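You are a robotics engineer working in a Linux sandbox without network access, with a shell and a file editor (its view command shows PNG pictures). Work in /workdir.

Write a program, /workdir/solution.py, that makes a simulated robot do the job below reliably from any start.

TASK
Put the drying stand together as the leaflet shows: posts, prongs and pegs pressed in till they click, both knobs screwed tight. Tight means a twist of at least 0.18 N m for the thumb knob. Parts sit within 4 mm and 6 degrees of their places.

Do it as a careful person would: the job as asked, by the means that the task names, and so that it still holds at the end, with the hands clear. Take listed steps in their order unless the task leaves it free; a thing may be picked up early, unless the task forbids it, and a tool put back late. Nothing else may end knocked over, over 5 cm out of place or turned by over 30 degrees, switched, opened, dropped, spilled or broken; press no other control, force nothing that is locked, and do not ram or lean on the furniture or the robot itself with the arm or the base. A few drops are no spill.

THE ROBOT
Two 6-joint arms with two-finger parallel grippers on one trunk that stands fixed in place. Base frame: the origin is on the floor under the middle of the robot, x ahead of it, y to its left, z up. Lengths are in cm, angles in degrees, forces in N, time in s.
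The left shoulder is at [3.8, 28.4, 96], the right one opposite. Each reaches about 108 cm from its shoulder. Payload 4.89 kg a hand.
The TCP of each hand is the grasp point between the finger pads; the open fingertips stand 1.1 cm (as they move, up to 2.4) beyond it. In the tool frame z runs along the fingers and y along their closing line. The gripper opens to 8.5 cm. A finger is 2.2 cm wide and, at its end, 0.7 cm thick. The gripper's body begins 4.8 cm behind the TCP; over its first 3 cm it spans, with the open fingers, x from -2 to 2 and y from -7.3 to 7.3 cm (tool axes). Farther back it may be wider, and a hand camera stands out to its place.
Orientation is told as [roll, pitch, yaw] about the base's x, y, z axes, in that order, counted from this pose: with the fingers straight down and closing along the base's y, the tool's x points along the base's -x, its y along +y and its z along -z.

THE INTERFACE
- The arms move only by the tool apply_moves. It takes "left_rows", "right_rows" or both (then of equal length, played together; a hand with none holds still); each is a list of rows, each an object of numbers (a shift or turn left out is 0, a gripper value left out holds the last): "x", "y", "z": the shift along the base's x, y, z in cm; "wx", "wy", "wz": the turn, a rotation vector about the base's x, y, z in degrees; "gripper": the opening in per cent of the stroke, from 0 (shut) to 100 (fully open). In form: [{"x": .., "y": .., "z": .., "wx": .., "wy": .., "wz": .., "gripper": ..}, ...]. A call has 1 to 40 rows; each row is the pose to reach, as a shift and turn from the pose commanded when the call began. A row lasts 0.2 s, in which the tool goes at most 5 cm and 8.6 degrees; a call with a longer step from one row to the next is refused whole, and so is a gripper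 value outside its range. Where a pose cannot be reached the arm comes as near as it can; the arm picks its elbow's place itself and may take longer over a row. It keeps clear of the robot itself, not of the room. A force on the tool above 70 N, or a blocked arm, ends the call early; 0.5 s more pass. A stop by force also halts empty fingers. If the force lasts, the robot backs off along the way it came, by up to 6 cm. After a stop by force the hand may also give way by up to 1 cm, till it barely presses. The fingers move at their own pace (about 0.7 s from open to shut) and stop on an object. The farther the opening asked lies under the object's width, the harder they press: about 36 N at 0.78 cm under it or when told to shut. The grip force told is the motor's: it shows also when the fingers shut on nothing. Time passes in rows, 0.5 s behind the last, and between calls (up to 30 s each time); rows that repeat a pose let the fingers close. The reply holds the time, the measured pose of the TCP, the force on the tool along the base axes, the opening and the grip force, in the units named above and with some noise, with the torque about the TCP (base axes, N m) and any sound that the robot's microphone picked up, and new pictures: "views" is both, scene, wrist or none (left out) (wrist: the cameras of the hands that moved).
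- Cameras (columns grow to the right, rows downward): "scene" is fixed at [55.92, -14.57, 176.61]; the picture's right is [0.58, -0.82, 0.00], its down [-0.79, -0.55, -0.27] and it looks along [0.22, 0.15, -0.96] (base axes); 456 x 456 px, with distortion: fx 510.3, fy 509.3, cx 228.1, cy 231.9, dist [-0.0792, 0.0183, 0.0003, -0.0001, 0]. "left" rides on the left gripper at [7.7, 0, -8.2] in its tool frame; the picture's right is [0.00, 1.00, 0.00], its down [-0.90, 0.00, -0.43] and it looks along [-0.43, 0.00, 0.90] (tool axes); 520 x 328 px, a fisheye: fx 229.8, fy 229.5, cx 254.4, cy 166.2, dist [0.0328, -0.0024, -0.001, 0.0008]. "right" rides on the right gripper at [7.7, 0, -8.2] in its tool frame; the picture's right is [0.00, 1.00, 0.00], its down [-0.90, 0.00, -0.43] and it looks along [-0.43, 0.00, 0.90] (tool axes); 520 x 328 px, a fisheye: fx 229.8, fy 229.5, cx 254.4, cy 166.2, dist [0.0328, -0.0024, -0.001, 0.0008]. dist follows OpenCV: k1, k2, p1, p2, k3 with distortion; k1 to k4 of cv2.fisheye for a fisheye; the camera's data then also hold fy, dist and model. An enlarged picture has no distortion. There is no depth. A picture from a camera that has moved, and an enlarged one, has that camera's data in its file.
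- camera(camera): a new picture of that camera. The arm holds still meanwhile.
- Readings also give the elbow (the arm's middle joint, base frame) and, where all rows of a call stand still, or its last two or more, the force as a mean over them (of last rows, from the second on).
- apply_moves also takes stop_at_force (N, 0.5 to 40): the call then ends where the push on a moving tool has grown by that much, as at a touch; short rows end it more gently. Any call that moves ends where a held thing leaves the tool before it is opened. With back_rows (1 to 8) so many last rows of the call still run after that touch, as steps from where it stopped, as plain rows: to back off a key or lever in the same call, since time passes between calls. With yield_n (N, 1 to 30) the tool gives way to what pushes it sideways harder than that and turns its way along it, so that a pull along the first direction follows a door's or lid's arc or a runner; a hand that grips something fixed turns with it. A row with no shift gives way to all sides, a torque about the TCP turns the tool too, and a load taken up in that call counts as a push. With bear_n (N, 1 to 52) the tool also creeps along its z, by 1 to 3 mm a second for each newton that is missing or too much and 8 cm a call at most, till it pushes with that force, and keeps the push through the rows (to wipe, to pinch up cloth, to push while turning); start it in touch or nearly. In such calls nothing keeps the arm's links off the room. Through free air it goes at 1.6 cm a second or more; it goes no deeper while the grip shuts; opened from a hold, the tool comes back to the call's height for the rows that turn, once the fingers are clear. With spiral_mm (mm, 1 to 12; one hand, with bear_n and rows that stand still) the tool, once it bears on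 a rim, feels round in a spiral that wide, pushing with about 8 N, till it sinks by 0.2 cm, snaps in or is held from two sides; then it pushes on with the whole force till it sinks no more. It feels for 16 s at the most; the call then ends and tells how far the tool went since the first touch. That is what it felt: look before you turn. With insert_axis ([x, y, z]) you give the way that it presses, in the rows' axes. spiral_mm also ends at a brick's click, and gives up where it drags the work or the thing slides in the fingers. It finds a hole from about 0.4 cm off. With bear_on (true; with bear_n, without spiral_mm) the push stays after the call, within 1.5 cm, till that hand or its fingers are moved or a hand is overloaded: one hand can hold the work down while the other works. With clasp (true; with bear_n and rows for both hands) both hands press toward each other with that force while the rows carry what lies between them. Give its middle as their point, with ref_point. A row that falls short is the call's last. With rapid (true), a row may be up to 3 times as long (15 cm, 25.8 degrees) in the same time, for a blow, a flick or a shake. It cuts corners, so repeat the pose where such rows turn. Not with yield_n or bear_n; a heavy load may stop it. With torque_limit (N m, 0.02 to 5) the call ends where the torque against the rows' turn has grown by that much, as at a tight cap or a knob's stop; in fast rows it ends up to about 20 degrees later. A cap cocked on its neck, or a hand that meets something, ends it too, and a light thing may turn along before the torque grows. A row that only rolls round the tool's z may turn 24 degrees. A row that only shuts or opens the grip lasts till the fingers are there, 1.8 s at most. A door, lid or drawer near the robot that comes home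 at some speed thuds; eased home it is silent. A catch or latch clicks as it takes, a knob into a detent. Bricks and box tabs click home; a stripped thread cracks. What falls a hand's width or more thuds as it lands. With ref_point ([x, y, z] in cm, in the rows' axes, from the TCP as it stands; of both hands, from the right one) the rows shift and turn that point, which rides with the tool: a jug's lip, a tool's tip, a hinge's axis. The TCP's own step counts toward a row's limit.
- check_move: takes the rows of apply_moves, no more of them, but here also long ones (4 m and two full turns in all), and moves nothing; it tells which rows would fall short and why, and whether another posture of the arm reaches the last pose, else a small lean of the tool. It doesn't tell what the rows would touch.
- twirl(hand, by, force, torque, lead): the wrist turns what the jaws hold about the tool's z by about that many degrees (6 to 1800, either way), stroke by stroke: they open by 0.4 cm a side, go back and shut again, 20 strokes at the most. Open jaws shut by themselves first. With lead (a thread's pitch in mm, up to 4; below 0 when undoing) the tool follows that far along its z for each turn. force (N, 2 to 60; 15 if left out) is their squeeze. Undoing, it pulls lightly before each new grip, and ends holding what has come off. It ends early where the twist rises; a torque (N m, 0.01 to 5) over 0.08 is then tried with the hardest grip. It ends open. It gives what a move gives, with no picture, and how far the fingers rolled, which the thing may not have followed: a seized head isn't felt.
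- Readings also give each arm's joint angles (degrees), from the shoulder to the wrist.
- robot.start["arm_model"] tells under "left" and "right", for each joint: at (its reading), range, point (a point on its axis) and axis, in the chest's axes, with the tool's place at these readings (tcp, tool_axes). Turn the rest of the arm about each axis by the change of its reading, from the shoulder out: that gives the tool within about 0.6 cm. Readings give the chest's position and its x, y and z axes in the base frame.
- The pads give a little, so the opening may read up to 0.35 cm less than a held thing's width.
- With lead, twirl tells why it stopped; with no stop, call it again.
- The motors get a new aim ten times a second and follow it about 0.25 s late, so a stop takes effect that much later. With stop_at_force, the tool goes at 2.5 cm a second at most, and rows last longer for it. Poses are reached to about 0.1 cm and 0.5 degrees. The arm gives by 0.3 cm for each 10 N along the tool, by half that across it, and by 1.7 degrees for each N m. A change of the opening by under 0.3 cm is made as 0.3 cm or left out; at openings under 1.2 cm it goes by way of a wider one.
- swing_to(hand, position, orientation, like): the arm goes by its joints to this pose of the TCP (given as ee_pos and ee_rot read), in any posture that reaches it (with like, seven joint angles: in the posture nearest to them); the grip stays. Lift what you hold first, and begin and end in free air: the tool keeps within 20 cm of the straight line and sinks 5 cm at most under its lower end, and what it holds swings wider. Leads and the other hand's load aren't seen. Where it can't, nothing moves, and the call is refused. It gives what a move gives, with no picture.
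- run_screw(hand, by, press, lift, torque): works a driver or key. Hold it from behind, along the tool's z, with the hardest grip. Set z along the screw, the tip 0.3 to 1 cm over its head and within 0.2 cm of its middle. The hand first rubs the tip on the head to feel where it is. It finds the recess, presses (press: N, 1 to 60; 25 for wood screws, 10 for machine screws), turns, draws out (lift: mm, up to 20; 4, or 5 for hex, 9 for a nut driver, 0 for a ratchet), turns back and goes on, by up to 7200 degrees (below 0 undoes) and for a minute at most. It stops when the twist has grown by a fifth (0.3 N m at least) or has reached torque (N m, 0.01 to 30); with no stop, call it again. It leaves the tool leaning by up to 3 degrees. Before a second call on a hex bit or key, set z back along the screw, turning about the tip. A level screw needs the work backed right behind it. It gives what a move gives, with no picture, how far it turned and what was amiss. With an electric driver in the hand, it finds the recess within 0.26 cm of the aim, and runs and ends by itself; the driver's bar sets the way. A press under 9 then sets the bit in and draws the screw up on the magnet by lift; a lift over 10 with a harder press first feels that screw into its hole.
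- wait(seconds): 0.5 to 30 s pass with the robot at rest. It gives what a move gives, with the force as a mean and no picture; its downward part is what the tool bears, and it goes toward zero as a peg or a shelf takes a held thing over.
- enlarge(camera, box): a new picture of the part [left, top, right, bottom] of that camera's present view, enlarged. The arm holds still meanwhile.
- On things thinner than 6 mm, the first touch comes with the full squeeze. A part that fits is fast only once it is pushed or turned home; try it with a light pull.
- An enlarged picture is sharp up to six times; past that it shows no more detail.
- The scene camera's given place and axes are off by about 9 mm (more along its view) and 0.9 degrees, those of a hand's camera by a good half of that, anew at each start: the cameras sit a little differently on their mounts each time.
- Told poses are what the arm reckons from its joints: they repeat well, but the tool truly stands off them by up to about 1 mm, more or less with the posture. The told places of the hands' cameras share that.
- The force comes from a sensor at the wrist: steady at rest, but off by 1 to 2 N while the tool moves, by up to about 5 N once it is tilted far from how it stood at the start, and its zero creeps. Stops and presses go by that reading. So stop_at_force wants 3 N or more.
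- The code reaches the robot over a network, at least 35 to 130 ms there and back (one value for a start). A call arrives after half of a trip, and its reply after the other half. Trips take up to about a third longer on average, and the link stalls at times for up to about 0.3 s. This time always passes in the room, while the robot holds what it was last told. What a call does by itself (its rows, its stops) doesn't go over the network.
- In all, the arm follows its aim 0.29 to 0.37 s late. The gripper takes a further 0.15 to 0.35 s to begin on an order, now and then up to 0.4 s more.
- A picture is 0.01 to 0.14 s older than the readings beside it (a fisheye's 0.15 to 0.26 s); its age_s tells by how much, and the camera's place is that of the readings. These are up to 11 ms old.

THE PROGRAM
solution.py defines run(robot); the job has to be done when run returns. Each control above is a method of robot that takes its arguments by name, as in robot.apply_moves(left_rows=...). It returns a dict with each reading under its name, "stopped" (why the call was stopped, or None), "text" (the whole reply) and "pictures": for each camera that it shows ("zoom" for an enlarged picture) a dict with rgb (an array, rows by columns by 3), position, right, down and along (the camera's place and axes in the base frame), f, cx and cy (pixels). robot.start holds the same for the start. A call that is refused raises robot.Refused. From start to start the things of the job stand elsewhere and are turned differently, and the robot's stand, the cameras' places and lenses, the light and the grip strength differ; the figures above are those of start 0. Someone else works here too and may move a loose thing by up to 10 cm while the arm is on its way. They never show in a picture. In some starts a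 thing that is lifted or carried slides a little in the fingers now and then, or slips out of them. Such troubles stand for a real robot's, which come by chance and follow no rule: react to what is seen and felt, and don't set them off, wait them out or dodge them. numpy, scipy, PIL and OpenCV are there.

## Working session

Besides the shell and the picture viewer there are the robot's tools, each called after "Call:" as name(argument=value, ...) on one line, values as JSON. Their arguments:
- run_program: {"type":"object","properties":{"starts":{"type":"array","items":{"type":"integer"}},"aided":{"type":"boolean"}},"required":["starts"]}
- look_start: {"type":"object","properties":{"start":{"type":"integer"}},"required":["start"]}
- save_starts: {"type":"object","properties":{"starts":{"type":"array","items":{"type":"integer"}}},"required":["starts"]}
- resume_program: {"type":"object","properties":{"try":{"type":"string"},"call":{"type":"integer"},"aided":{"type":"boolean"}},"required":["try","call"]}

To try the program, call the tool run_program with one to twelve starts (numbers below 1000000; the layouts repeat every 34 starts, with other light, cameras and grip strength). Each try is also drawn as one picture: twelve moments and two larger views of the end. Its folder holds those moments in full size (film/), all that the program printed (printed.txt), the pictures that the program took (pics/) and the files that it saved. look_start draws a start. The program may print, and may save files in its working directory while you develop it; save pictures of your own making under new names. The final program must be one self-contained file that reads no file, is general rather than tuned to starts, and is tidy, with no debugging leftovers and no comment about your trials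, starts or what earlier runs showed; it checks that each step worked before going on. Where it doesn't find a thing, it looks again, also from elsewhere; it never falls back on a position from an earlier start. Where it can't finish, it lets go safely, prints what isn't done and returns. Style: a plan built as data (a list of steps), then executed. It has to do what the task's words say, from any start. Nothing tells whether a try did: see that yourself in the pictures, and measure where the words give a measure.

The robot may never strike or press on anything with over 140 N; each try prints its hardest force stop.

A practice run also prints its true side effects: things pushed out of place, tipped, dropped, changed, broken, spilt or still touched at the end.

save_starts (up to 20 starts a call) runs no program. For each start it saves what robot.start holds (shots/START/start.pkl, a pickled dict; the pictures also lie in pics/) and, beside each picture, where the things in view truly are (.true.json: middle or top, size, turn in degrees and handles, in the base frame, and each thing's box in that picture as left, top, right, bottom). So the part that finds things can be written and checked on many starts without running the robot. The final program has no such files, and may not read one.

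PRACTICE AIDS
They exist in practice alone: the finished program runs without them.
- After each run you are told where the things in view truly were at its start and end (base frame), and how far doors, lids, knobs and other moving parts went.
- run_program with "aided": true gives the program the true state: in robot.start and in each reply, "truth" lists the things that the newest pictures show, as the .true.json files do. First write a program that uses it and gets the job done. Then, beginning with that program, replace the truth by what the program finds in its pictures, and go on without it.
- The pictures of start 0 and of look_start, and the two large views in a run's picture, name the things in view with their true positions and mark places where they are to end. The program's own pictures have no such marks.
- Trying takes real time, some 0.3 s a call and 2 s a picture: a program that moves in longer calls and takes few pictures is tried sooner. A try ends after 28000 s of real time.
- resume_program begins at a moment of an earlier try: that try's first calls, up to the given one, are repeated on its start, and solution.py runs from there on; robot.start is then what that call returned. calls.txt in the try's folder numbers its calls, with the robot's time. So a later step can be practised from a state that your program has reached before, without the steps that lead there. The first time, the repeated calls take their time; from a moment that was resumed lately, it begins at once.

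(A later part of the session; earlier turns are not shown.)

```bash
cd /workdir; cat src/50_vision.py src/60_body.py
```

```text
# ---------------------------------------------------------------------------- seeing

# A colour is a stretch in the plane (log R/G, log G/B), counted from the grey of the mat.
COLOURS = {"white": ((-0.06, -0.02), (0.015, 0.015), 0.028),
           "rim": ((-0.05, -0.05), (0.03, 0.03), 0.045),
           "steel": ((-0.04, -0.04), (0.27, 0.33), 0.07),
           "cream": ((0.0, 0.17), (0.09, 0.35), 0.04),
           "wood": ((0.15, 0.23), (0.29, 0.44), 0.035),
           "board": ((0.2, 0.14), (0.3, 0.26), 0.028),
           "green": ((-0.18, 0.25), (-0.29, 0.41), 0.055)}
TONES = np.array([[0.3, 2, 0], [0.5, -2, 2], [0.2, 0, -2]], np.float32)
PIXEL_OFFSET = 0.25
WHITE_LEVEL = 264


@dataclass
class Camera:
    """What has been learnt about a camera: the error of its mount, and its colour cast."""
    mount: np.ndarray = field(default_factory=lambda: np.zeros(6))
    grey: np.ndarray = None


class View:
    """One picture with its lens, and the spheres of the robot that hide part of it."""

    def __init__(self, picture, camera, screens):
        self.camera, self.screens, self.marks = camera, screens, []
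        left, _, right = np.linalg.svd(np.c_[picture["right"], picture["down"], picture["along"]])
        self.told = pose(picture["position"])
        self.told[:3, :3] = left @ right
        self.model, self.distortion = picture.get("model"), picture.get("dist")
        self.focal = np.array([picture["f"], picture.get("fy", picture["f"])])
        self.centre = np.array([picture["cx"], picture["cy"]]) - PIXEL_OFFSET * bool(self.model)
        self.blur = 1.0 if self.model else 1.6
        rgb = picture["rgb"].astype(np.float32)
        self.size = np.array(rgb.shape[1::-1])
        self.tones = rgb @ TONES
        light = -np.log(1 - cv2.GaussianBlur(rgb, (0, 0), 0.6 * self.blur) / WHITE_LEVEL)
        red, green, blue = cv2.split(np.log(light + 0.015))
        self.hues = cv2.merge([red - green, green - blue, green])
        if camera.grey is None:
            camera.grey = self.commonest_hue()
        self.hues[..., :2] -= camera.grey

    @property
    def frame(self):
        return self.told @ pose(self.camera.mount[:3], self.camera.mount[3:])

    @property
    def eye(self):
        return self.frame[:3, 3]

    def scale(self, points):
        """How many pixels a centimetre takes at these points."""
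        return self.focal[0] / length(points - self.eye)

    def pixels(self, points):
        frame = self.frame
        local = (points - frame[:3, 3]) @ frame[:3, :3]
        flat, depth, k = local[..., :2], local[..., 2:], self.distortion
        if self.model == "fisheye":
            radius = length(flat)[..., None] + 1e-9
            angle = np.minimum(np.arctan2(radius, depth), 1.5)
            flat = flat / radius * angle * np.polyval([*k[::-1], 1], angle ** 2)
        else:
            flat = flat / np.maximum(depth, 0.01)
            if self.model:
                square = np.minimum((flat ** 2).sum(axis=-1, keepdims=True), 1)
                tangent = np.array([k[3], k[2]])
                flat = (flat * (np.polyval([k[4], k[1], k[0], 1], square) + 2 * (flat @ tangent)[..., None])
                        + square * tangent)
        return flat * self.focal + self.centre

    def within(self, pixels, margin=2.0):
        margin = np.asarray(margin)[..., None]
        inside = ((pixels > margin) & (pixels < self.size - 1 - margin)).all(axis=-1)
        if self.model == "fisheye":
            inside &= length(pixels - self.centre) < 0.47 * self.size[0] - margin[..., 0]
        return inside

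    @staticmethod
    def sample(layers, pixels):
        flat = pixels.reshape(-1, 2).astype(np.float32)
        padded = np.resize(flat, (len(flat) // 1000 + 1, 1000, 2))
        values = cv2.remap(layers, padded, None, cv2.INTER_LINEAR, borderMode=cv2.BORDER_REPLICATE)
        return values.reshape(-1, 3)[:len(flat)].reshape(*pixels.shape[:-1], 3)

    def commonest_hue(self):
        """The colour that most of the table's working area shows, which is the grey mat's."""
        pixels = self.pixels(grid((66, 96), (-25, 45), 1.0) + TABLE * UP)
        hues = self.sample(self.hues, pixels[self.within(pixels)])
        hues = hues[hues[:, 2] > -1.4, :2]
        alike = length(hues[::5, None] - hues) < 0.03
        return hues[alike[alike.sum(axis=1).argmax()]].mean(axis=0)

    def shows(self, points, solids):
        """Which points lie in the picture with neither the robot nor a solid in front."""
        eye = self.eye
        rays, far = unit(points - eye), length(points - eye)
        free = self.within(self.pixels(points))
        centres = self.screens[:, :3] - eye
        along = rays @ centres.T
        free &= ~((along > 0) & (along - self.screens[:, 3] < far[:, None])
                  & (length(centres) ** 2 - along ** 2 < self.screens[:, 3] ** 2)).any(axis=1)
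        for solid in solids:
            free &= solid.entry(eye, rays) > far - 0.15
        return free


def likeness(hues, colour):
    """How well these hues fit a colour, from 0 to 1; the hue of a highlight is less sure."""
    start, end, spread = COLOURS[colour]
    spread = spread * (1 + 4 * np.clip(hues[..., 2] - 0.15, 0, 1.2) ** 1.5)
    run, offset = np.subtract(end, start), hues[..., :2] - start
    offset = offset - np.clip(offset @ run / (run @ run), 0, 1)[..., None] * run
    return np.exp(-0.5 * (offset ** 2).sum(axis=-1) / spread ** 2)


def border_likeness(inner, outer, colour):
    """How well pairs of hues fit the inside and the outside of an edge of a thing of this colour."""
    step = inner[..., 2] - outer[..., 2]
    if colour == "dark":
        return np.clip(-step / 0.35, 0, 1)
    if colour in ("steel", "rim"):
        return np.minimum(1, length((inner - outer) * (3, 3, 1)) / 0.25) * likeness(inner, colour)
    same_light = np.exp(-(np.maximum(step, 0) / 0.2) ** 2) if colour != "board" else 1
    return likeness(inner, colour) * (1 - likeness(outer, colour) * same_light)


@dataclass
class Edges:
    """Points on a thing's edges, in its frame, each with its tangent and the way to the outside."""
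    points: np.ndarray
    tangents: np.ndarray
    outward: np.ndarray
    colours: np.ndarray

    def __getitem__(self, chosen):
        return Edges(*(values[chosen] for values in vars(self).values()))

    def __len__(self):
        return len(self.points)


def trace(polygon, normal, spacing, fewest, colour):
    """Evenly spaced edge points round a convex polygon; normal(points) is the plane's normal there."""
    sides = np.roll(polygon, -1, axis=0) - polygon
    run = np.r_[0, np.cumsum(length(sides))]
    count = int(max(fewest, run[-1] / spacing))
    along = (np.arange(count) + 0.5) * run[-1] / count
    side = np.searchsorted(run, along) - 1
    tangents = unit(sides[side])
    points = polygon[side] + (along - run[side])[:, None] * tangents
    outward = unit(np.cross(tangents, normal(points)))
    outward *= np.sign((outward * (points - polygon.mean(axis=0))).sum(axis=1))[:, None]
    return Edges(points, tangents, outward, np.full(count, colour, "U8"))


def outline(shape, frame, eye, spacing, fewest=20):
    """The edges that a thing in this pose shows to the eye: its silhouette, holes and rims."""
    eye = place(inverse(frame), eye)
    found = []
    for solid in shape.solids:
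        if not solid.colour:
            continue
        rays = unit(solid.corners - eye)
        axis = unit(rays.mean(axis=0))
        flat = (rays / np.maximum(rays @ axis, 0.02)[:, None]) @ np.linalg.svd(axis[None])[2][1:].T
        hull = cv2.convexHull(np.float32(1000 * flat), returnPoints=False)[:, 0]
        edges = trace(solid.corners[hull], lambda points: points - eye, spacing, fewest, solid.colour)
        rays = unit(edges.points + 0.04 * edges.outward - eye)
        bare = np.ones(len(edges), bool)
        for other in shape.solids:
            if other is not solid and other.colour == solid.colour:
                bare &= np.isinf(other.entry(eye, rays))
        found.append(edges[bare])
    for polygons, colour in ((shape.holes, "dark"), (shape.rims, "rim")):
        found += [trace(polygon, lambda points: UP, spacing, fewest, colour) for polygon in polygons
                  if unit(eye - polygon[0])[2] > 0.25]
    return Edges(*map(np.concatenate, zip(*(vars(edges).values() for edges in found))))


def visible_outline(thing, view, things, spacing=None):
    spacing = spacing or max(5 * view.blur / view.scale(thing.middle),
                             thing.shape.girth / (160 if view.model else 600))
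    edges = outline(thing.shape, thing.pose, view.eye, spacing)
    others = [solid for other in things if other is not thing for solid in other.solids]
    points = place(thing.pose, edges.points + 0.04 * edges.outward)
    return edges[view.shows(points, others + thing.solids)]


def pad_marks(tool, gap, eye):
    """The finger pads and their free edges, which show a hand's camera where it sits."""
    tip = fingertip(gap)
    pads = Shape("pads", [box((-PAD_HALF_WIDTH, PAD_HALF_WIDTH), (side, side + np.copysign(0.7, side)),
                              (tip - PAD_LENGTH, tip), "dark") for side in (gap / 2, -gap / 2)])
    edges = outline(pads, tool, eye, 0.1)
    across, behind = np.abs(edges.points[:, 1]) - gap / 2, tip - edges.points[:, 2]
    return Thing(pads, tool), edges[(behind < 0.4) | (across < 0.01) & (behind < 1.5)]


def measure_edges(view, frame, edges, reach):
    """Look across each edge point, up to reach to either side, for the edge in the picture.

    Gives the pixels found, the normals there, and how well each looks like the edge sought.
    """
    points = place(frame, edges.points)
    pixels = view.pixels(points)
    along = unit(view.pixels(points + 0.01 * edges.tangents @ frame[:3, :3].T) - pixels)
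    normals = along[:, ::-1] * (1, -1)
    out = view.pixels(points + 0.01 * edges.outward @ frame[:3, :3].T) - pixels
    normals *= np.sign((normals * out).sum(axis=1))[:, None]
    radius = np.clip(reach * view.scale(points), 1.5 * view.blur, 40)
    depth = round(3.5 * view.blur)
    count = int(2 * radius.max()) + depth + 1
    offsets = np.arange(-count, count + 1) / 2
    lines = pixels[:, None] + offsets[:, None] * normals[:, None]
    tones = sum(view.sample(view.tones, lines + side * along[:, None]) for side in (-1, 0, 1)) / 3
    slope = 2 * ndimage.gaussian_filter1d(tones, 1.3 * view.blur, axis=1, order=1)
    strength = length(slope)
    hues = view.sample(view.hues, lines)
    inner, outer = np.roll(hues, depth, axis=1), np.roll(hues, -depth, axis=1)
    fit = np.zeros(strength.shape)
    for colour in set(edges.colours):
        rows = edges.colours == colour
        fit[rows] = border_likeness(inner[rows], outer[rows], colour)
    peak = (strength >= np.roll(strength, 1, axis=1)) & (strength > np.roll(strength, -1, axis=1))
    peak &= (np.abs(offsets) <= radius[:, None]) & (strength > 2.5 / view.blur)
    merit = peak * np.sqrt(strength) * (fit + 0.1) * np.exp(-0.5 * (offsets / radius[:, None]) ** 2)
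    rows, best = np.arange(len(edges)), merit[:, 1:-1].argmax(axis=1) + 1
    before, top, after = (strength[rows, best + step] for step in (-1, 0, 1))
    offset = offsets[best] + 0.25 * (before - after) / np.minimum(before - 2 * top + after, -1e-6)
    seen = pixels + offset[:, None] * normals
    found = (merit[rows, best] > 0) & view.within(seen, 3 * view.blur)
    return np.where(found[:, None], seen, pixels), normals, found * (fit[rows, best] + 0.1) / 1.1


def refine(loose, views, things, reaches, cameras=()):
    """Fit things, and the mounts of cameras, to the edges in the views.

    loose maps each thing to how far it may well be off: three shifts and three turns, along
    its own axes and about its hinge.  Gives for each thing the share of its edges that fit, as
    a mean over their colours.
    """
    starts = {thing: thing.pose for thing in loose}
    scales = np.array([*loose.values()] + [(0.6, 0.6, 0.6, 0.6, 0.6, 0.6)] * len(cameras), float)

    def adopt(values):
        changes = values.reshape(-1, 6) * scales
        for (thing, start), change in zip(starts.items(), changes):
            thing.pose = start @ pose(thing.hinge + change[:3], change[3:]) @ pose(-thing.hinge)
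        for camera, change in zip(cameras, changes[len(starts):]):
            camera.mount = change

    def misses(thing, view, edges, seen, normals):
        return ((view.pixels(place(thing.pose, edges.points)) - seen) * normals).sum(axis=1)

    def residuals(values):
        adopt(values)
        return np.concatenate([values] + [weight * misses(*sight) for sight, weight in weighted])

    values = np.concatenate([np.zeros(6 * len(starts))] + [camera.mount / 0.6 for camera in cameras])
    for reach in reaches:
        sights = []
        for view in views:
            subjects = [(thing, visible_outline(thing, view, things)) for thing in loose]
            for thing, edges in subjects + (view.marks if cameras and reach < 0.5 else []):
                if len(edges):
                    seen, normals, fit = measure_edges(view, thing.pose, edges, reach)
                    noise = max(0.45 * view.blur, reach * view.scale(thing.middle) / 6)
                    sights.append(((thing, view, edges, seen, normals), fit, noise))
        for _ in range(3):
            weighted = [(sight, np.sqrt(fit / (noise ** 2 + misses(*sight) ** 2 / 2) / 4))
                        for sight, fit, noise in sights]
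            values = least_squares(residuals, values, method="lm", max_nfev=2).x
            adopt(values)
    tallies = {thing: {} for thing in loose}
    for sight, fit, noise in sights:
        good, colours = (fit > 0.3) * np.exp(-0.5 * (misses(*sight) / noise / 1.8) ** 2), sight[2].colours
        for colour in set(colours):
            tallies.get(sight[0], {}).setdefault(colour, []).extend(good[colours == colour])
    return {thing: np.mean([np.mean(good) for good in kinds.values() if len(good) > 8] or [0.0])
            for thing, kinds in tallies.items()}


def agreement(thing, views, things):
    """How closely a thing's edges lie on those in the views, from 0 to 1.

    In each view the few edges that run across count as much as those that run upright.
    """
    shares = []
    for view in views:
        edges = visible_outline(thing, view, things, 3 * view.blur / view.scale(thing.middle))
        if len(edges):
            seen, normals, fit = measure_edges(view, thing.pose, edges, 0.1)
            misses = length(seen - view.pixels(place(thing.pose, edges.points))) / view.blur
            good, across = (fit > 0.3) * np.exp(-0.5 * misses ** 2), np.abs(normals[:, 1]) > 0.7
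            shares += [good[some].mean() for some in (across, ~across) if some.sum() > 4]
    return np.mean(shares or [0.0])


def scores_in(view, shape, frame, shifts, things, depth, count):
    """How well the colours on either side of a thing's edges fit, from 0 to 1, for each shift.

    Edges that cannot be seen count as a poor fit.
    """
    edges = outline(shape, frame, view.eye, shape.girth / 60, 4)
    edges = edges[np.unique(np.linspace(0, len(edges) - 1, count).astype(int))]
    points = place(frame, edges.points)
    across = depth * edges.outward @ frame[:3, :3].T
    spots = points + shifts[:, None]
    inner, outer = view.pixels(spots - across), view.pixels(spots + across)
    known = view.within(outer)
    if things is not None:
        known &= view.shows(points + shifts.mean(axis=0),
                            [solid for other in things for solid in other.solids])
    inner, outer = view.sample(view.hues, inner), view.sample(view.hues, outer)
    fit = np.zeros(known.shape)
    for colour in set(edges.colours):
        some = edges.colours == colour
        fit[:, some] = border_likeness(inner[:, some], outer[:, some], colour)
    weights = np.where(known, 1, 0.3)
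    return (weights * np.where(known, fit, 0.25)).sum(axis=1) / weights.sum(axis=1)


def search(shape, frames, shifts, views, depth, things=None):
    """Try a thing in these poses, each moved by these shifts; gives (score, pose), the best first.

    If the shifts are small, things may list what can hide it.
    """
    results = []
    for frame in frames:
        alive = shifts
        for count, survivors in ((14, 150), (90, 40))[len(shifts) < 300:]:
            scores = np.mean([scores_in(view, shape, frame, alive, things, depth, count)
                              for view in views], axis=0)
            best = np.argsort(-scores)[:survivors]
            alive, scores = alive[best], scores[best]
        results += [(score, shifted(frame, shift)) for score, shift in zip(scores, alive)]
    return sorted(results, key=lambda result: -result[0])

# ---------------------------------------------------------------------------- moving

MOST_ROWS = 40
TOUCH = 4.0
GIVE_DOWN, GIVE_ALONG = 0.04, 0.015


class Trouble(Exception):
    """A step did not go as planned."""


def eased(efforts):
    """Where the rows of a move lie, as shares of it, given its effort (in rows) so far at each share."""
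    total = efforts[-1]
    count = int(np.ceil(total + 1.5))
    speeds = np.minimum(1, 0.35 * np.minimum(np.arange(count) + 1, count - np.arange(count)))
    while speeds.sum() < total:
        speeds = np.insert(speeds, count // 2, 1.0)
    return np.interp(np.cumsum(speeds) / speeds.sum() * total, efforts,
                     np.linspace(0, 1, len(efforts)))


def nearest_on(path, tool):
    """The pose on a path that is nearest to the tool's."""
    fine = np.linspace(path[:-1], path[1:], 20).reshape(-1, 4, 4)
    best = fine[length(((fine - tool) * (15, 15, 15, 1)).reshape(-1, 16)).argmin()]
    return pose(best[:3, 3], Rotation.from_matrix(best[:3, :3]).as_rotvec(degrees=True))


class Body:
    """The robot's controls, in terms of absolute poses; sound is the last one that a catch has made."""

    def __init__(self, robot):
        self.robot = robot
        self.readings = dict(robot.start)
        self.aim = {hand: self.tool(hand) for hand in HANDS}
        self.cameras = {name: Camera() for name in (*HANDS, "scene")}
        self.idle = {hand: np.zeros(3) for hand in HANDS}
        self.sound = None

    def tool(self, hand):
        turn = Rotation.from_euler("xyz", self.readings[hand + "_ee_rot"], degrees=True)
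        return pose(self.readings[hand + "_ee_pos"], turn.as_rotvec(degrees=True)) @ TOOL_DOWN

    def gap(self, hand):
        return self.readings[hand + "_finger_gap"]

    def force(self, hand):
        return np.array(self.readings.get(hand + "_mean force") or self.readings[hand + "_contact_force"])

    def torque(self, hand):
        return np.array(self.readings[hand + "_ft_torque"])

    def send(self, hand, rows, **options):
        """One call of apply_moves; gives why it was stopped, or None."""
        self.readings = self.robot.apply_moves(**{hand + "_rows": rows}, **options)
        self.sound = [self.sound, *re.findall("snap|pop", str(self.readings.get("heard")))][-1]
        return self.readings["stopped"]

    def play(self, hand, tools, pressing=False, **options):
        """Go through these poses, one a row; gives why the arm was stopped, or None."""
        for first in range(0, len(tools), MOST_ROWS):
            chunk, aim = np.array(tools[first:first + MOST_ROWS]), self.aim[hand]
            rows, last = [], np.zeros(3)
            for shift, turn in zip(chunk[:, :3, 3] - aim[:3, 3], turn_between(aim, chunk)):
                last = min(turn, turn - 360 * unit(turn), key=lambda way: length(way - last))
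                rows.append(dict(zip(("x", "y", "z", "wx", "wy", "wz"), map(float, [*shift, *last]))))
            stopped = self.send(hand, rows, **options)
            tool = self.tool(hand)
            aim = nearest_on([aim, *chunk], tool) if stopped else chunk[-1]
            astray = length(tool[:3, 3] - aim[:3, 3]) > 0.3 or length(turn_between(tool, aim)) > 1.5
            self.aim[hand] = tool if astray and (stopped or not pressing) else aim
            if stopped:
                return stopped
        return None

    def line(self, hand, goal, step=2.5, **options):
        """Go straight to a pose, by at most step a row."""
        start = self.aim[hand]
        shift, turn = goal[:3, 3] - start[:3, 3], turn_between(start, goal)
        shares = eased([0, max(length(shift) / step, length(turn) / 6, 0.01)])
        tools = [shifted(turned(start, share * turn, start[:3, 3]), share * shift) for share in shares]
        return self.play(hand, tools + tools[-1:], **options)

    def shift(self, hand, shift, step=2.5, **options):
        return self.line(hand, shifted(self.aim[hand], shift), step, **options)

    def nudge(self, hand, turn, about):
        """Make a small turn by way of a larger one, which the arm follows more exactly."""
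        goal = turned(self.aim[hand], turn, about)
        self.line(hand, shifted(turned(goal, 1.6 * unit(turn), about), 0.3 * UP))
        return self.play(hand, [goal] * 3)

    def pause(self, hand):
        """Hold still, for new readings."""
        self.play(hand, [self.aim[hand]] * 3, pressing=True)

    def tare(self, hand):
        """Note what the force sensor reads while the tool touches nothing."""
        self.pause(hand)
        self.idle[hand] = self.force(hand)

    def bearing(self, hand):
        """How hard the tool pushes down."""
        return (self.force(hand) - self.idle[hand])[2]

    def bear_more(self, hand, force):
        """Move the aim so far that a tool that rests on something pushes down this much harder."""
        along = self.tool(hand)[:3, 2]
        goal = shifted(self.aim[hand], -force * (GIVE_DOWN * UP + GIVE_ALONG * along[2] * along))
        return self.play(hand, [goal] * 3, pressing=True)

    def bear(self, hand, force):
        """Push down with about this force."""
        for _ in range(5):
            missing = force - self.bearing(hand)
            if abs(missing) < 1 + 0.05 * force:
                return
            self.bear_more(hand, np.clip(missing, -20, 8))

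    def relax(self, hand):
        """Stop pushing and pulling."""
        goal = self.aim[hand].copy()
        goal[:3, 3] = self.tool(hand)[:3, 3]
        return self.play(hand, [goal] * 3, pressing=True)

    def follow(self, hand, corners):
        """Go along a path in joint space, slowing down at its corners."""
        tools = []
        for start, end in zip(corners, corners[1:]):
            fine = forward(hand, np.linspace(start, end, 60))[0]
            efforts = np.maximum(length(np.diff(fine[:, :3, 3], axis=0)) / 4.2,
                                 length(turn_between(fine[:-1], fine[1:])) / 7.5) + 1e-6
            shares = eased(np.r_[0, np.cumsum(efforts)])
            tools += list(forward(hand, start + shares[:, None] * (end - start))[0])
        return self.play(hand, tools + tools[-1:])

    def grip(self, hand, gap):
        """Set the fingers' opening and wait for them."""
        row = {"gripper": float(np.clip(100 * gap / STROKE, 0, 100))}
        return self.send(hand, [row, row])

    def screens(self):
        """The spheres of both arms and hands, which hide things from the cameras."""
        spheres = []
        for hand in HANDS:
            tool, on_hand = self.tool(hand), hand_spheres(self.gap(hand))[:-2]
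            spheres += [np.c_[place(tool, on_hand[:, :3]), on_hand[:, 3]],
                        np.c_[forward(hand, solve(hand, tool))[1][0], ARM_RADII]]
        return np.vstack(spheres)

    def look(self, camera):
        picture = self.robot.camera(camera=camera)["pictures"][camera]
        view = View(picture, self.cameras[camera], self.screens())
        if camera in HANDS:
            view.marks = [pad_marks(self.tool(camera), self.gap(camera), view.eye)]
        return view

    def zoom(self, camera, view, points):
        """An enlarged picture of the part of a fresh view that shows these points."""
        pixels = view.pixels(np.asarray(points))
        half = np.clip(np.ptp(pixels, axis=0).max() / 2, view.size[0] / 11, view.size.min() / 2 - 1)
        middle = np.clip((pixels.min(axis=0) + pixels.max(axis=0)) / 2, half, view.size - half - 1)
        corners = [round(value) for value in (*(middle - half), *(middle + half))]
        picture = self.robot.enlarge(camera=camera, box=corners)["pictures"]["zoom"]
        return View(picture, self.cameras[camera], self.screens())
```

```bash
cd /workdir; cat src/70_cell.py src/75_finding.py
```

```text
# ---------------------------------------------------------------------------- getting about

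PARKED = {"left": tool_pose((42, 47, 108), 0, 0), "right": tool_pose((42, -47, 108), 0, 0)}
TALLEST = TABLE + 21
UNSEEN = {BASE: box((61, 140), (-110, 110), (0, TALLEST)),
          BOARD: box((61, 140), (-110, 110), (0, TALLEST)),
          LEAFLET: box((100, 140), (-110, 110), (0, TABLE + 28))}


class Cell:
    """The robot among the things that it knows of."""

    def __init__(self, robot):
        self.body = Body(robot)
        self.things = []
        self.held = {}
        self.scene = None
        self.taken_from = None
        self.way_out = APPROACH * UP

    def all(self, shape):
        return [thing for thing in self.things if thing.shape.name == shape.name]

    @property
    def base(self):
        return self.all(BASE)[0]

    def in_seat(self, step):
        """The part that is known to be in a step's place, or None."""
        return next((part for part in self.all(step.shape)
                     if part.seat is not None and length(part.seat[:2, 3] - step.spot) < 1), None)

    def follow_base(self):
        """Keep the fitted parts with the base after it has been measured anew."""
        for thing in self.things:
            if thing.seat is not None:
                thing.pose = self.base.pose @ thing.seat

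    def forget(self, *things):
        """Give up the places of things; the board and its rods are only known together."""
        if any(thing.shape in (BOARD, *RODS) for thing in things):
            things += tuple(thing for thing in self.things
                            if thing.is_loose and thing.shape in (BOARD, *RODS))
        self.things = [thing for thing in self.things if thing not in things]
        self.scene = None

    def solids(self, *without):
        """The obstacles: the room, the known things, and the space where tall ones may yet be."""
        without = [*without, *self.held.values()]
        return (ROOM + [solid for shape, solid in UNSEEN.items() if not self.all(shape)]
                + [solid for thing in self.things if thing not in without for solid in thing.solids])

    def spheres(self, hand):
        """The spheres of a hand and of what it holds, in the tool frame."""
        load = [load_spheres(self.held[hand].shape, self.held[hand].grip)] if hand in self.held else []
        return np.vstack([hand_spheres(self.body.gap(hand)), *load])

    def is_parked(self, hand):
        return length(self.body.tool(hand)[:3, 3] - PARKED[hand][:3, 3]) < 2

    def carried(self, hand):
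        """The part in a hand, with its pose brought up to date."""
        part = self.held[hand]
        part.pose = self.body.tool(hand) @ inverse(part.grip)
        return part

    def travel(self, hand, goal):
        """Take a hand, with what it holds, to a pose by a free path, the other arm out of the way."""
        body, other = self.body, HANDS[hand == "left"]
        if goal is not PARKED[hand] and not self.is_parked(other):
            self.travel(other, PARKED[other])
        start, spheres = body.aim[hand], self.spheres(hand)
        solids = [solid for solid in self.solids() + arm_solids(other, body.tool(other))
                  if solid not in UNSEEN.values() or hand_clearance(start, spheres, [solid]) > 0]
        corners = Router(hand, spheres, solids, start, goal).path()
        if not corners:
            body.shift(hand, 2 * unit(UP - start[:3, 2]), step=0.4, stop_at_force=2 * TOUCH)
            raise Trouble("no free path")
        stopped = body.follow(hand, corners)
        if hand in self.held:
            self.carried(hand)
        if stopped:
            self.scene = None
            raise Trouble(stopped)

    def free_near(self, hand, tool):
        """The nearest pose above or behind this one that the arm reaches with room to spare, or None."""
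        home = -outward_to(hand, tool[:3, 3])
        shifts = sorted(itertools.product(range(0, 40, 2), range(0, 20, 2)), key=lambda s: np.hypot(*s))
        tools = np.array([shifted(tool, up * UP + back * home) for back, up in shifts])
        joints = solve(hand, tools)
        room = arm_clearance(hand, joints, self.spheres(hand), self.solids())
        free = np.flatnonzero((room > SAFE + 0.2) & (joints[:, 2] > 22))
        return tools[free[0]] if len(free) else None

    def park(self):
        """Lift each hand out from among the things, and take it beside the table."""
        for hand in HANDS:
            if self.is_parked(hand):
                continue
            tool, spheres = self.body.aim[hand], self.spheres(hand)
            rise = TALLEST + SAFE - (place(tool, spheres[:, :3])[:, 2] - spheres[:, 3]).min()
            above = self.free_near(hand, shifted(tool, rise * UP)) if rise > 0 else None
            if above is not None:
                self.travel(hand, above)
            self.travel(hand, PARKED[hand])

    def viewpoint(self, hand, point, distance, aside, tilt):
        """A free pose from which the hand's camera sees a point, turned aside from the arm's line."""
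        line = outward_to(hand, point)
        tool = tool_pose(point, np.degrees(np.arctan2(line[1], line[0])) + aside, tilt)
        return self.free_near(hand, tool @ pose(-CAMERA - distance * unit(np.array([-0.2, 0, 1]))))

    def views_of(self, point, distance, angles, hand=None):
        """Pictures of a point from an empty hand's camera, one for each (aside, tilt) in reach."""
        empty = [other for other in HANDS if other not in self.held]
        hand = hand or min(empty, key=lambda other: length(point - PARKED[other][:3, 3])
                           + 25 * self.is_parked(other))
        views = []
        for aside, tilt in angles:
            tool = self.viewpoint(hand, point, distance, aside, tilt)
            if tool is not None:
                self.travel(hand, tool)
                views.append(self.body.look(hand))
        return views


# ---------------------------------------------------------------------------- finding

WORK_AREA = ((63, 104), (-48, 56))
LEAFLET_AREA = ((90, 116), (-30, 50))
SEARCH_STEPS = {"base": 0.8, "board": 0.8, "leaflet": 0.8, "rail": 0.6, "post": 0.6,
                "prong": 0.5, "peg": 0.5, "knob": 0.35, "holder": 0.3}
AROUND = [(50, 22), (0, -15), (-50, 22)]
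FIXED = (0.005,) * 6
FINE = (0.6, 0.35, 0.2, 0.15)
INVENTORY = [(BASE, 1), (BOARD, 1), (RAIL, 1), (HOLDER, 1), (KNOB, 2), (POST, 2), (PRONG, 2), (PEG, 2)]


def sliding(thing, shift, turn):
    """How far a thing that rests on something may be off: along the level, and about the vertical."""
    axes = np.abs(thing.pose[:3, :3].T)
    return (*(axes @ (shift, shift, 0.002)), *(axes @ (0.005, 0.005, turn)))


def lies(shape):
    """The ways in which a thing may lie, as (shape, roll, level), the usual one first."""
    if not shape.width:
        return [(shape, 0, 0.0)]
    if shape.name == "rail":
        return [(RAIL, 0, 1.1), (RAIL_ON_EDGE, 0, 0.3), (RAIL, 0, BASE_TOP)]
    ways = [(shape, roll, level) for roll in (0, 90) for level in (BOARD_TOP, BASE_TOP)]
    return ways if shape in (KNOB, HOLDER) else ways[2:] + ways[:2]


def hunt(shape, roll, level, view, things):
    """Where in a view, among known things, a thing that lies this way may be; the likeliest first."""
    step, solids = SEARCH_STEPS[shape.name], [solid for thing in things for solid in thing.solids]
    turn = 360 if roll else 360 / shape.symmetry if shape.symmetry else 1
    yaws = np.arange(0, turn, min(30, 500 * step / shape.girth))
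    frames = np.array([resting(shape, TABLE + level, yaw, roll) for yaw in yaws])
    shifts = grid(*LEAFLET_AREA if shape is LEAFLET else WORK_AREA, step)
    top = max(solid.at(frames[0]).corners[:, 2].max() for solid in shape.solids)
    shifts = shifts[view.shows(shifts + top * UP, solids)]
    if not len(shifts):
        return []
    centre, spotted = shifts.mean(axis=0), []
    for _, frame in search(shape, shifted(frames, centre), shifts - centre, [view], step)[:600]:
        thing = Thing(shape, frame)
        if (all(length(thing.middle - other.middle) > 2.5 for other in spotted)
                and (not shape.width or could_lie(thing, things))):
            spotted.append(thing)
        if len(spotted) == 5:
            break
    reaches = np.array([2, 1, 0.5, 0.4]) * step
    shares = {thing: refine({thing: np.maximum(sliding(thing, 1, 3), 0.5)}, [view], things, reaches)[thing]
              for thing in spotted}
    return sorted((thing for thing in spotted if shares[thing] > 0.4), key=lambda thing: -shares[thing])


def levels_under(part, things, margin):
    """The heights of the surfaces under a part, for each of its spheres."""
    points = place(part.pose, part.shape.spheres[:, :3])
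    levels = np.full(len(points), TABLE)
    for solid in (solid for thing in things if thing.shape in (BOARD, BASE) for solid in thing.solids):
        points[:, 2] = solid.frame[2, 3]
        over = solid.distance(points) < margin
        if not solid.is_round:
            levels[over] = np.maximum(levels[over], solid.corners[:, 2].max())
    return levels


def could_lie(part, things):
    """Whether a part neither floats nor reaches into one of these things."""
    points = place(part.pose, part.shape.spheres[:, :3])
    lowest = (points[:, 2] - part.shape.spheres[:, 3]).min()
    return (lowest < levels_under(part, things, 1.0).max() + 1.2
            and clearance(points, 0, [solid for thing in things for solid in thing.solids]) > -0.5)


def measure(part, views, things):
    """The best fit of a loose part near where it was spotted, as (share of its edges that fit, part).

    It is tried lying flat on what is under it and, unless that is even ground, lying askew.
    """
    def fitted(shape, roll, yaw, loose):
        level = levels_under(part, things, 0.1).max()
        way = Thing(shape, shifted(resting(shape, level, yaw, roll), part.middle * (1, 1, 0)))
        frames = [turned(way.pose, turn * UP, way.middle) for turn in (-2, 0, 2)]
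        way.pose = search(shape, frames, grid((-2, 2), (-2, 2), 0.4), views, 0.4, things)[0][1]
        loose = loose or np.maximum(sliding(way, 1, 10), (0, 0, 0, 2 * bool(roll), 0, 0))
        return refine({way: loose}, views, things, (1.2, *FINE))[way], way

    yaw, roll = heading(part.pose), 90 * (lean(part.pose) > 45)
    ways = [(RAIL, 0, yaw), (RAIL_ON_EDGE, 0, yaw)] if part.shape.name == "rail" else [(part.shape, 0, yaw)]
    if roll:
        ways = [(part.shape, roll, yaw), (part.shape, roll, yaw + 180)]
    share, flat = max((fitted(*way, None) for way in ways), key=lambda fit: fit[0])
    near = [solid for thing in things if thing.shape.width for solid in thing.solids]
    if (np.ptp(np.r_[levels_under(flat, things, 1.0), levels_under(flat, things, -1.0)]) < 0.1
            and clearance(place(flat.pose, flat.shape.spheres[:, :3]), flat.shape.spheres[:, 3], near) > 0.3):
        return share, flat
    askew = [fitted(ways[0][0], roll + more, heading(flat.pose), (1, 1, 1, 15, 15, 10))
             for more in (0, 25, -25)]
    better, tilted = max(askew, key=lambda fit: fit[0])
    return (better, tilted) if better > share + 0.07 else (share, flat)


def confirm_part(cell, part):
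    """Look at a loose part from three sides; gives it as measured, or None if it is not there."""
    views = cell.views_of(part.middle, 20 + part.shape.girth / 12, AROUND)
    share, part = measure(part, views, cell.things) if len(views) > 1 else (0, None)
    return [part] if share > 0.4 and could_lie(part, cell.things) else None


def confirm_base(cell, base):
    """Measure the base with the hands' cameras, and with it how they sit on their mounts."""
    hands = [hand for hand in HANDS if hand not in cell.held]
    cameras = [cell.body.cameras[hand] for hand in hands]
    views = [view for hand in hands for view in
             cell.views_of(base.middle, 29, [(-65, 0), (0, 28), (0, -15), (65, 0)], hand)]
    frames = [base.pose @ yawed(turn + flip) for turn in (-2, 0, 2) for flip in (0, 180)]
    frames = [pose((*frame[:2, 3], TABLE), (0, 0, heading(frame))) for frame in frames]
    base.pose = search(BASE, frames, grid((-4, 4), (-4, 4), 0.6), views, 0.8)[0][1]
    mounts = [camera.mount for camera in cameras]
    refine({base: sliding(base, 1, 2)}, views, cell.things, (1.5, 1.0, 0.6, 0.45, 0.45), cameras)
    if refine({base: sliding(base, 0.2, 1)}, views, cell.things, (0.3, 0.3, 0.2, 0.12), cameras)[base] > 0.55:
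        return [base]
    for camera, mount in zip(cameras, mounts):
        camera.mount = mount
    return None


def confirm_board(cell, board):
    """Measure the board with the rods that stand in it, and how the scene camera sits."""
    views, fits = cell.views_of(board.middle, 32, [(40, 20), (-40, 20)]), []
    for flip in (0, 180):
        frames = [pose((*board.pose[:2, 3], TABLE), (0, 0, heading(board.pose) + flip + turn))
                  for turn in (-2, 0, 2)]
        stocked = Thing(STOCKED_BOARD,
                        search(STOCKED_BOARD, frames, grid((-4, 4), (-4, 4), 0.5), views, 0.5)[0][1])
        fits.append((refine({stocked: sliding(stocked, 1, 2)}, views, cell.things, FINE)[stocked], stocked))
    frame = max(fits, key=lambda fit: fit[0])[1].pose
    board, *rods = found = [Thing(shape, frame @ slot) for shape, slot in [(BOARD, pose()), *BOARD_SLOTS]]
    shares = refine(dict.fromkeys(found, FIXED), views, cell.things + found, (0.25,))
    if shares[board] < 0.45:
        return None
    found = [board] + [rod for rod in rods if shares[rod] > 0.35]
    refine(dict.fromkeys([cell.base, *found], FIXED), [cell.scene], cell.things + found,
           (3.0, 2.0, 1.2, 0.7, 0.4, 0.2), [cell.body.cameras["scene"]])
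    return found


def is_gone(thing, view, things):
    """Whether a view shows the place of a thing well, and the thing is not in it."""
    in_sight = len(visible_outline(thing, view, things, thing.shape.girth / 60))
    return in_sight > 30 and refine({thing: FIXED}, [view], things, (0.5,))[thing] < 0.2


def review(cell):
    """Look over the table with the hands away, and give up the places of things that have moved."""
    cell.park()
    scene = cell.body.look("scene")
    cell.forget(*(thing for thing in cell.things if thing.is_loose and is_gone(thing, scene, cell.things)))
    cell.scene = scene


def overviews(cell):
    """Pictures that show much of the table: the scene camera's, then a hand's from high up."""
    yield cell.scene
    cell.park()
    cell.scene = cell.body.look("scene")
    yield cell.scene
    for y, aside in ((-28, 0), (-12, 40), (4, -40), (20, 0), (38, 0)):
        yield from cell.views_of(np.array([84, y, TABLE]), 36, [(aside, 0)])


def find(cell, shape):
    """Find one more thing of this shape, and add it to the known ones."""
    confirm, refuted = {BASE: confirm_base, BOARD: confirm_board}.get(shape, confirm_part), []
    for view in overviews(cell):
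        for kind, roll, level in lies(shape):
            for thing in hunt(kind, roll, level, view, cell.things)[:2]:
                way = np.r_[thing.middle, roll]
                if sum(length(way - other) < 2 for other in refuted) > 1:
                    continue
                found = confirm(cell, thing)
                if found:
                    cell.things += found
                    return found[0]
                refuted.append(way)
    cell.forget(*(thing for thing in cell.things if thing.is_loose))
    raise Trouble(f"the {shape.name} is nowhere to be seen")


def seen_in_seat(cell, step, views, give):
    """The part that these views show in a step's place, within give of its height; or None."""
    frame = cell.base.pose @ step.seat
    seen = Thing(step.shape, shifted(frame, give / 3 * UP))
    others = [thing for thing in cell.things if thing is not cell.in_seat(step)]
    share = refine({seen: (0.2, 0.2, give / 2, 2, 2, 2)}, views, others, (max(give, 0.6), *FINE))[seen]
    off = place(inverse(frame), seen.middle) - seen.hinge
    if share > 0.35 and length(off[:2]) < 0.4 and abs(off[2]) < give and lean(seen.pose) < 6:
        seen.seat = shifted(step.seat, off[2] * UP)
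        return seen
    return None


def take_stock(cell, step):
    """Find every thing whose place is not known; the step's own part may be in its seat."""
    while True:
        if not cell.scene:
            review(cell)
        if cell.all(BOARD) and not cell.all(LEAFLET):
            cell.things += hunt(LEAFLET, 0, 0.0, cell.scene, cell.things)[:1]
        shape = next((shape for shape, count in INVENTORY if len(cell.all(shape)) < count), None)
        if not shape:
            return
        part = None
        if shape is step.shape and not cell.in_seat(step):
            middle = place(cell.base.pose @ step.seat, shape.height / 2 * UP)
            part = seen_in_seat(cell, step, cell.views_of(middle, 22, AROUND), 1.1)
        if part:
            cell.things.append(part)
        else:
            find(cell, shape)
        cell.follow_base()
```

```bash
cd /workdir; cat src/80_handling.py src/85_fitting.py
```

```text
# ---------------------------------------------------------------------------- taking and leaving

def holds(cell, hand):
    """Whether the fingers are still shut on their part."""
    return abs(cell.body.gap(hand) - cell.held[hand].shape.width) < 0.45


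def let_go(cell, hand):
    """Open the fingers and draw them off the part."""
    part = cell.carried(hand)
    cell.body.relax(hand)
    cell.body.grip(hand, opening(part.shape))
    cell.held.pop(hand).grip = None
    cell.body.shift(hand, cell.way_out, step=0.5, stop_at_force=15)
    return part


def reach_for(cell, transfer, visit):
    """Bring the open fingers round a part, after a last look at it and its neighbours."""
    body, hand, part = cell.body, transfer.hand, transfer.part
    part.pose[:3, :3] = (visit.tool @ inverse(transfer.grip))[:3, :3]
    if body.gap(hand) > opening(part.shape) + 0.2:
        body.grip(hand, opening(part.shape))
    cell.travel(hand, shifted(part.pose @ transfer.grip, visit.away))
    cell.way_out = visit.away
    body.grip(hand, opening(part.shape))
    view = body.look(hand)
    gone = [thing for thing in cell.things
            if thing.is_loose and length(thing.middle - part.middle) < 18
            and thing is not part and is_gone(thing, view, cell.things)]
    turn = 1.5 if part.shape.name == "rail" else 0.1
    if refine({part: sliding(part, 0.3, turn)}, [view], cell.things, FINE)[part] < 0.4:
        gone.append(part)
    if gone:
        cell.forget(*gone)
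        raise Trouble(f"the {gone[0].shape.name} is not where it was")
    tool = part.pose @ transfer.grip
    if (body.line(hand, shifted(tool, 0.7 * visit.away), stop_at_force=7)
            or body.line(hand, tool, step=0.45, stop_at_force=7)
            or is_gone(part, body.look(hand), cell.things)):
        body.line(hand, shifted(tool, visit.away))
        cell.forget(part)
        raise Trouble(f"the hand has not got round the {part.shape.name}")


def close_on(cell, transfer):
    """Shut the fingers on the part that they stand round."""
    hand, part = transfer.hand, transfer.part
    cell.body.grip(hand, part.shape.width - 0.6 if part.shape is HOLDER else 0)
    part.grip, cell.held[hand] = transfer.grip, part
    if not holds(cell, hand):
        cell.forget(let_go(cell, hand))
        raise Trouble(f"the fingers have missed the {part.shape.name}")


def take(cell, transfer):
    """Pick a part up."""
    reach_for(cell, transfer, transfer.pick)
    close_on(cell, transfer)
    cell.taken_from = Goal(transfer.part.pose, LIFT)
    stopped = cell.body.shift(transfer.hand, LIFT * UP, step=0.4, stop_at_force=15)
    if stopped:
        raise Trouble(stopped)
    refit_load(cell, transfer.hand, [cell.body.look(transfer.hand)])


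def refit_load(cell, hand, views):
    """Measure how a part lies in the fingers, where it may have slid down or swung."""
    if not holds(cell, hand):
        raise Trouble("the part has slipped out of the fingers")
    part, tool = cell.carried(hand), cell.body.tool(hand)
    others = [thing for thing in cell.things if thing is not part]
    reaches = (0.3, 0.15, 0.1) if len(views) == 1 else (0.3, 0.15, 0.08, 0.05)

    def fitted(frames, shifts, loose, doubt):
        way = Thing(part.shape, search(part.shape, frames, shifts, views, 0.15, [])[0][1], part.grip)
        refine({way: loose}, views, others, reaches)
        return agreement(way, views, others) - doubt, way.pose

    drops = grid((0, 0), (-0.3, 0.8 if part.shape is KNOB else 2.0), 0.1)[:, 1:2] * -UP
    ways = [fitted([part.pose], np.zeros((1, 3)), (0.1, 0.08, 0.04, 0.2, 0.6, 0.3), 0),
            fitted([part.pose], drops, (0.1, 0.08, 0.3, 0.2, 0.6, 0.3), 0.06)]
    if part.shape is not KNOB:
        hinge = place(part.pose, part.hinge)
        frames = [turned(part.pose, turn * tool[:3, 1], hinge) for turn in np.arange(-30, 31, 2)]
        ways.append(fitted(frames, drops[::2], (0.15, 0.08, 0.3, 0.2, 4, 0.3), 0.1))
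    part.pose = max(ways, key=lambda way: way[0])[1]
    part.grip = inverse(part.pose) @ tool


def hover(cell, hand, goal):
    """Bring the held part over its goal and measure it there.

    Gives the visit, the pose that the part is to have at the goal, and a wide and a close view.
    """
    body, part = cell.body, cell.held[hand]
    for _ in range(3):
        planned = part.grip
        visit = goal.visit(hand, part.shape, planned, cell.solids())
        if not visit:
            raise Trouble(f"the {part.shape.name} cannot be brought to its place with this grip")
        cell.travel(hand, shifted(visit.tool, goal.rise * UP))
        cell.way_out = visit.away
        wide = body.look(hand)
        focus = place(cell.carried(hand).pose, (-12 * (part.shape.name == "rail"), 0, 0))
        corners = np.array(list(itertools.product((-1, 1), (-1, 1), (-1.4, 0.8))))
        views = [wide, body.zoom(hand, wide, focus + corners * (*[0.7 + part.shape.width / 2] * 2, 2))]
        refit_load(cell, hand, views)
        if length(turn_between(planned, part.grip)) < 3 and length((planned - part.grip)[:3, 3]) < 0.6:
            return visit, visit.tool @ inverse(planned), views
    raise Trouble(f"the {part.shape.name} keeps sliding in the fingers")


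def square_up(cell, hand, frame):
    """Turn the held part about its foot till it stands as the frame does."""
    for _ in range(3):
        part = cell.carried(hand)
        turn = turn_between(part.pose, frame)
        if not part.shape.symmetry:
            turn -= (turn @ frame[:3, 2]) * frame[:3, 2]
        if length(turn) < (0.15 if part.shape is RAIL else 0.5):
            return
        cell.body.nudge(hand, turn, part.pose[:3, 3])


def lower(cell, hand, point, lowest, force):
    """Lower the held part till it meets this force; gives how high over a point its foot has ended."""
    above = cell.carried(hand).pose[2, 3] - point[2]
    cell.body.shift(hand, (lowest - above) * UP, step=0.13, stop_at_force=force)
    if not holds(cell, hand):
        raise Trouble("the part has slipped out of the fingers")
    return cell.carried(hand).pose[2, 3] - point[2]


def come_down(cell, hand, point, height, lowest):
    """Bring the held part's foot to a height over a point, then lower it till it touches."""
    for more in (0.9, 0.4):
        cell.body.shift(hand, point + (height + more) * UP - cell.carried(hand).pose[:3, 3],
                        step=0.5, stop_at_force=2 * TOUCH)
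    return lower(cell, hand, point, lowest, TOUCH)


def set_down(cell, hand, goal):
    """Put the held part down at a goal and leave it there."""
    _, frame, _ = hover(cell, hand, goal)
    square_up(cell, hand, frame)
    come_down(cell, hand, frame[:3, 3], 1.8, -0.8)
    return let_go(cell, hand)


def lay_out(cell, relay):
    """Move a part to a free spot of the table, and measure it as it lies there."""
    take(cell, relay)
    part = set_down(cell, relay.hand, relay.goal)
    cell.things.remove(part)
    shape = RAIL if part.shape is RAIL_ON_EDGE else part.shape
    flat = shifted(resting(shape, TABLE, heading(part.pose)), part.middle * (1, 1, 0))
    cell.things += confirm_part(cell, Thing(shape, flat)) or []


def fetch(cell, step):
    """Get a step's part into a hand that can take it to its place, if need be by way of the table."""
    for hand, part in list(cell.held.items()):
        if part.shape is step.shape and step.goal(cell.base).visit(hand, part.shape, part.grip, cell.solids()):
            return hand
        cell.forget(set_down(cell, hand, cell.taken_from))
    for _ in range(4):
        take_stock(cell, step)
        goal, parts = step.goal(cell.base), [part for part in cell.all(step.shape) if part.is_loose]
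        direct = [plan_transfer(part, goal, cell.solids(part)) for part in parts
                  if part.shape is step.shape and not (part.shape is KNOB and lean(part.pose) > 6)]
        if any(direct):
            transfer = min(filter(None, direct), key=lambda way: way.cost)
            take(cell, transfer)
            return transfer.hand
        relay = next(filter(None, (plan_relay(part, goal, cell.solids(part)) for part in parts)), None)
        if not relay:
            cell.forget(*parts)
            break
        lay_out(cell, relay)
    raise Trouble(f"no way to take the {step.shape.name} to its place")


# ---------------------------------------------------------------------------- fitting the parts

TRIAL_OFFSETS = np.array([(0, 0, 0), (1, 0, 0), (-1, 0, 0), (0, 1, 0), (0, -1, 0), (2, 0, 0), (-2, 0, 0)])
HARDEST_PRESS = 32
LANDING = 0.785
ADVANCE = 0.125 / 360
LAST_STRETCH = 170
TIGHT, HOLD_DOWN = 0.25, 14


def line_up(cell, hand, step):
    """Hover over a step's seat and measure the base from there; gives the visit and the part's goal."""
    base = cell.base
    visit, frame, (wide, close) = hover(cell, hand, step.goal(base))
    seat = inverse(base.pose) @ frame
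    if refine({base: sliding(base, 0.2, 0.3)}, [wide], cell.things, FINE)[base] < 0.3:
        cell.forget(base)
        raise Trouble("the base is not where it was")
    if step.shape in RODS:
        refine({base: sliding(base, 0.1, 0.005)}, [close], cell.things, (0.15, 0.08, 0.05))
    cell.follow_base()
    square_up(cell, hand, base.pose @ seat)
    cell.body.tare(hand)
    return visit, base.pose @ seat


def correct_by_touch(cell, hand, excess):
    """Move the held part's model along the camera's line of sight, down by what a touch has shown."""
    part, tool = cell.carried(hand), cell.body.tool(hand)
    sight = part.pose[:3, 3] - place(tool, CAMERA)
    part.grip = inverse(shifted(part.pose, -excess * sight / sight[2])) @ tool


def lift_out(cell, hand, step, why):
    """Take the held part out of its seat again, and give up this attempt."""
    cell.held[hand].seat = None
    cell.body.shift(hand, (step.rim + 1.5) * UP, step=0.3, stop_at_force=2 * TOUCH)
    raise Trouble(f"the {step.shape.name} {why}")


def insert(cell, hand, step):
    """Lower the held part past the rim of its seat, trying round about in small steps."""
    _, frame = line_up(cell, hand, step)
    part, play = cell.held[hand], 0.045 if step.shape is POST else 0.12
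    seen_grip = part.grip
    for trial, offset in enumerate([TRIAL_OFFSETS[0], *TRIAL_OFFSETS]):
        point = place(frame, play * offset)
        height = come_down(cell, hand, point, step.rim, -0.3)
        if step.shape in RODS and step.rim / 2 < height < step.rim - 0.15:
            height = lower(cell, hand, point, 0.4, 2 * TOUCH)
        if height < step.rim / 2:
            part.seat = step.seat
            return
        if trial == 0 and step.shape in RODS:
            correct_by_touch(cell, hand, height - step.rim)
    part.grip = seen_grip
    lift_out(cell, hand, step, "does not go in")


def leave(cell, part, step):
    """Let go of the rail or the holder, once it is seen to be down all round."""
    for hand in list(cell.held):
        refit_load(cell, hand, [cell.body.look(hand)])
        if lean(part.pose) > 2.5 or abs(part.pose[2, 3] - TABLE - step.height) > 0.45:
            lift_out(cell, hand, step, "has caught on one side")
        let_go(cell, hand)


def reach_seated(cell, part, step):
    """Bring the open fingers of either hand round a part that is in its seat."""
    transfer = plan_transfer(part, step.goal(cell.base), cell.solids(part))
    if not transfer:
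        raise Trouble(f"no way to get hold of the {part.shape.name}")
    reach_for(cell, transfer, transfer.leave)
    cell.body.tare(transfer.hand)
    return transfer


def is_fast(body, hand):
    """Whether the held part resists a light pull."""
    body.relax(hand)
    body.bear_more(hand, -6)
    pull = -body.bearing(hand)
    body.bear_more(hand, 6)
    return pull > 2.5


def press(body, hand):
    """Press ever harder on the held part, till it clicks or slides in the fingers; tells if it has clicked."""
    start = body.tool(hand)[2, 3]
    for _ in range(14):
        if body.sound == "snap" or body.bearing(hand) > HARDEST_PRESS or body.tool(hand)[2, 3] < start - 1.4:
            break
        body.bear_more(hand, 7 if body.bearing(hand) < 6 else 3.5)
    return body.sound == "snap"


def press_home(cell, part, step):
    """Press a post, prong or peg into its hole till it clicks."""
    if not cell.held:
        close_on(cell, reach_seated(cell, part, step))
    hand, = cell.held
    before = cell.carried(hand).pose
    if not (press(cell.body, hand) or is_fast(cell.body, hand)):
        part.grip = inverse(before) @ cell.body.tool(hand)
        lift_out(cell, hand, step, "does not click")
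    let_go(cell, hand)


def stroke(body, hand, axis, angle, rate, **options):
    """Turn a hand about a knob's axis: clockwise down the thread, or back; gives how far it got."""
    start = body.aim[hand]
    tools = [shifted(turned(start, -turn * UP, axis), -max(turn, 0) * ADVANCE * UP)
             for turn in angle * eased([0, abs(angle) / rate])]
    if body.play(hand, tools + tools[-1:], pressing=True, **options):
        return (180 - turn_between(start, body.aim[hand])[2] - angle / 2) % 360 - 180 + angle / 2
    return angle


def start_thread(cell, hand, step):
    """Set the held knob on its stud and turn it till the thread has caught, trying round about."""
    body, knob = cell.body, cell.held[hand]
    visit, frame = line_up(cell, hand, step)
    correct_by_touch(cell, hand, come_down(cell, hand, frame[:3, 3], LANDING, 0.1) - LANDING)
    for offset in TRIAL_OFFSETS:
        axis = place(frame, 0.3 * offset)
        come_down(cell, hand, axis, LANDING, 0.3)
        body.bear(hand, TOUCH)
        gone = stroke(body, hand, axis, 40, 6)
        if is_fast(body, hand):
            gone += stroke(body, hand, axis, min(visit.sweep, 90) - gone, 8)
            knob.seat = shifted(step.seat, (LANDING - gone * ADVANCE) * UP)
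            body.grip(hand, opening(KNOB))
            stroke(body, hand, axis, -gone, 8)
            let_go(cell, hand)
            return
        body.shift(hand, 0.7 * UP, step=0.2, stop_at_force=TOUCH)
        stroke(body, hand, axis, -gone, 8)
    lift_out(cell, hand, step, "does not catch its thread")


def twist(body, hand, axis):
    """The torque on a hand about an upright axis."""
    return (body.torque(hand) + np.cross(body.tool(hand)[:3, 3] - axis, body.force(hand)) / 100)[2]


def tighten(body, hand, axis, sweep, idle):
    """Turn a knob in small steps, holding its post down.

    Gives how far it went, and whether two steps in a row have shown it to be tight.
    """
    body.bear(hand, HOLD_DOWN)
    gone, twists = 0.0, [0.0, 0.0]
    while sweep - gone > 1:
        gone += stroke(body, hand, axis, min(sweep - gone, 8 if twists[-1] < TIGHT / 2 else 3), 4)
        twists.append(twist(body, hand, axis) - idle)
        if min(twists[-2:]) > TIGHT:
            return gone + stroke(body, hand, axis, -0.6, 1), True
    return gone, False


def screw_down(cell, knob, step):
    """Turn a knob on its stud, stroke by stroke, till it is tight."""
    body, transfer = cell.body, reach_seated(cell, knob, step)
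    hand, sweep, axis = transfer.hand, transfer.leave.sweep, knob.pose[:3, 3]
    left, is_tight, idle = (knob.seat[2, 3] - step.height) / ADVANCE, False, []
    while not is_tight and left > -720:
        idle.append(twist(body, hand, axis))
        close_on(cell, transfer)
        gone = 0.0
        if left > LAST_STRETCH + 20:
            if len(idle) == 1:
                body.bear(hand, TOUCH)
            gone = stroke(body, hand, axis, min(sweep, left - LAST_STRETCH), 8, torque_limit=TIGHT)
        if gone < sweep - 20:
            more, is_tight = tighten(body, hand, axis, sweep - gone, np.median(idle))
            gone += more
        if body.sound == "pop":
            press(body, hand)
        left -= gone
        knob.seat = shifted(step.seat, max(left, 0) * ADVANCE * UP)
        body.relax(hand)
        body.grip(hand, opening(KNOB))
        stroke(body, hand, axis, -gone, 8)
    let_go(cell, hand)
    if not is_tight:
        cell.forget(knob)
        raise Trouble("the knob does not get tight")
```

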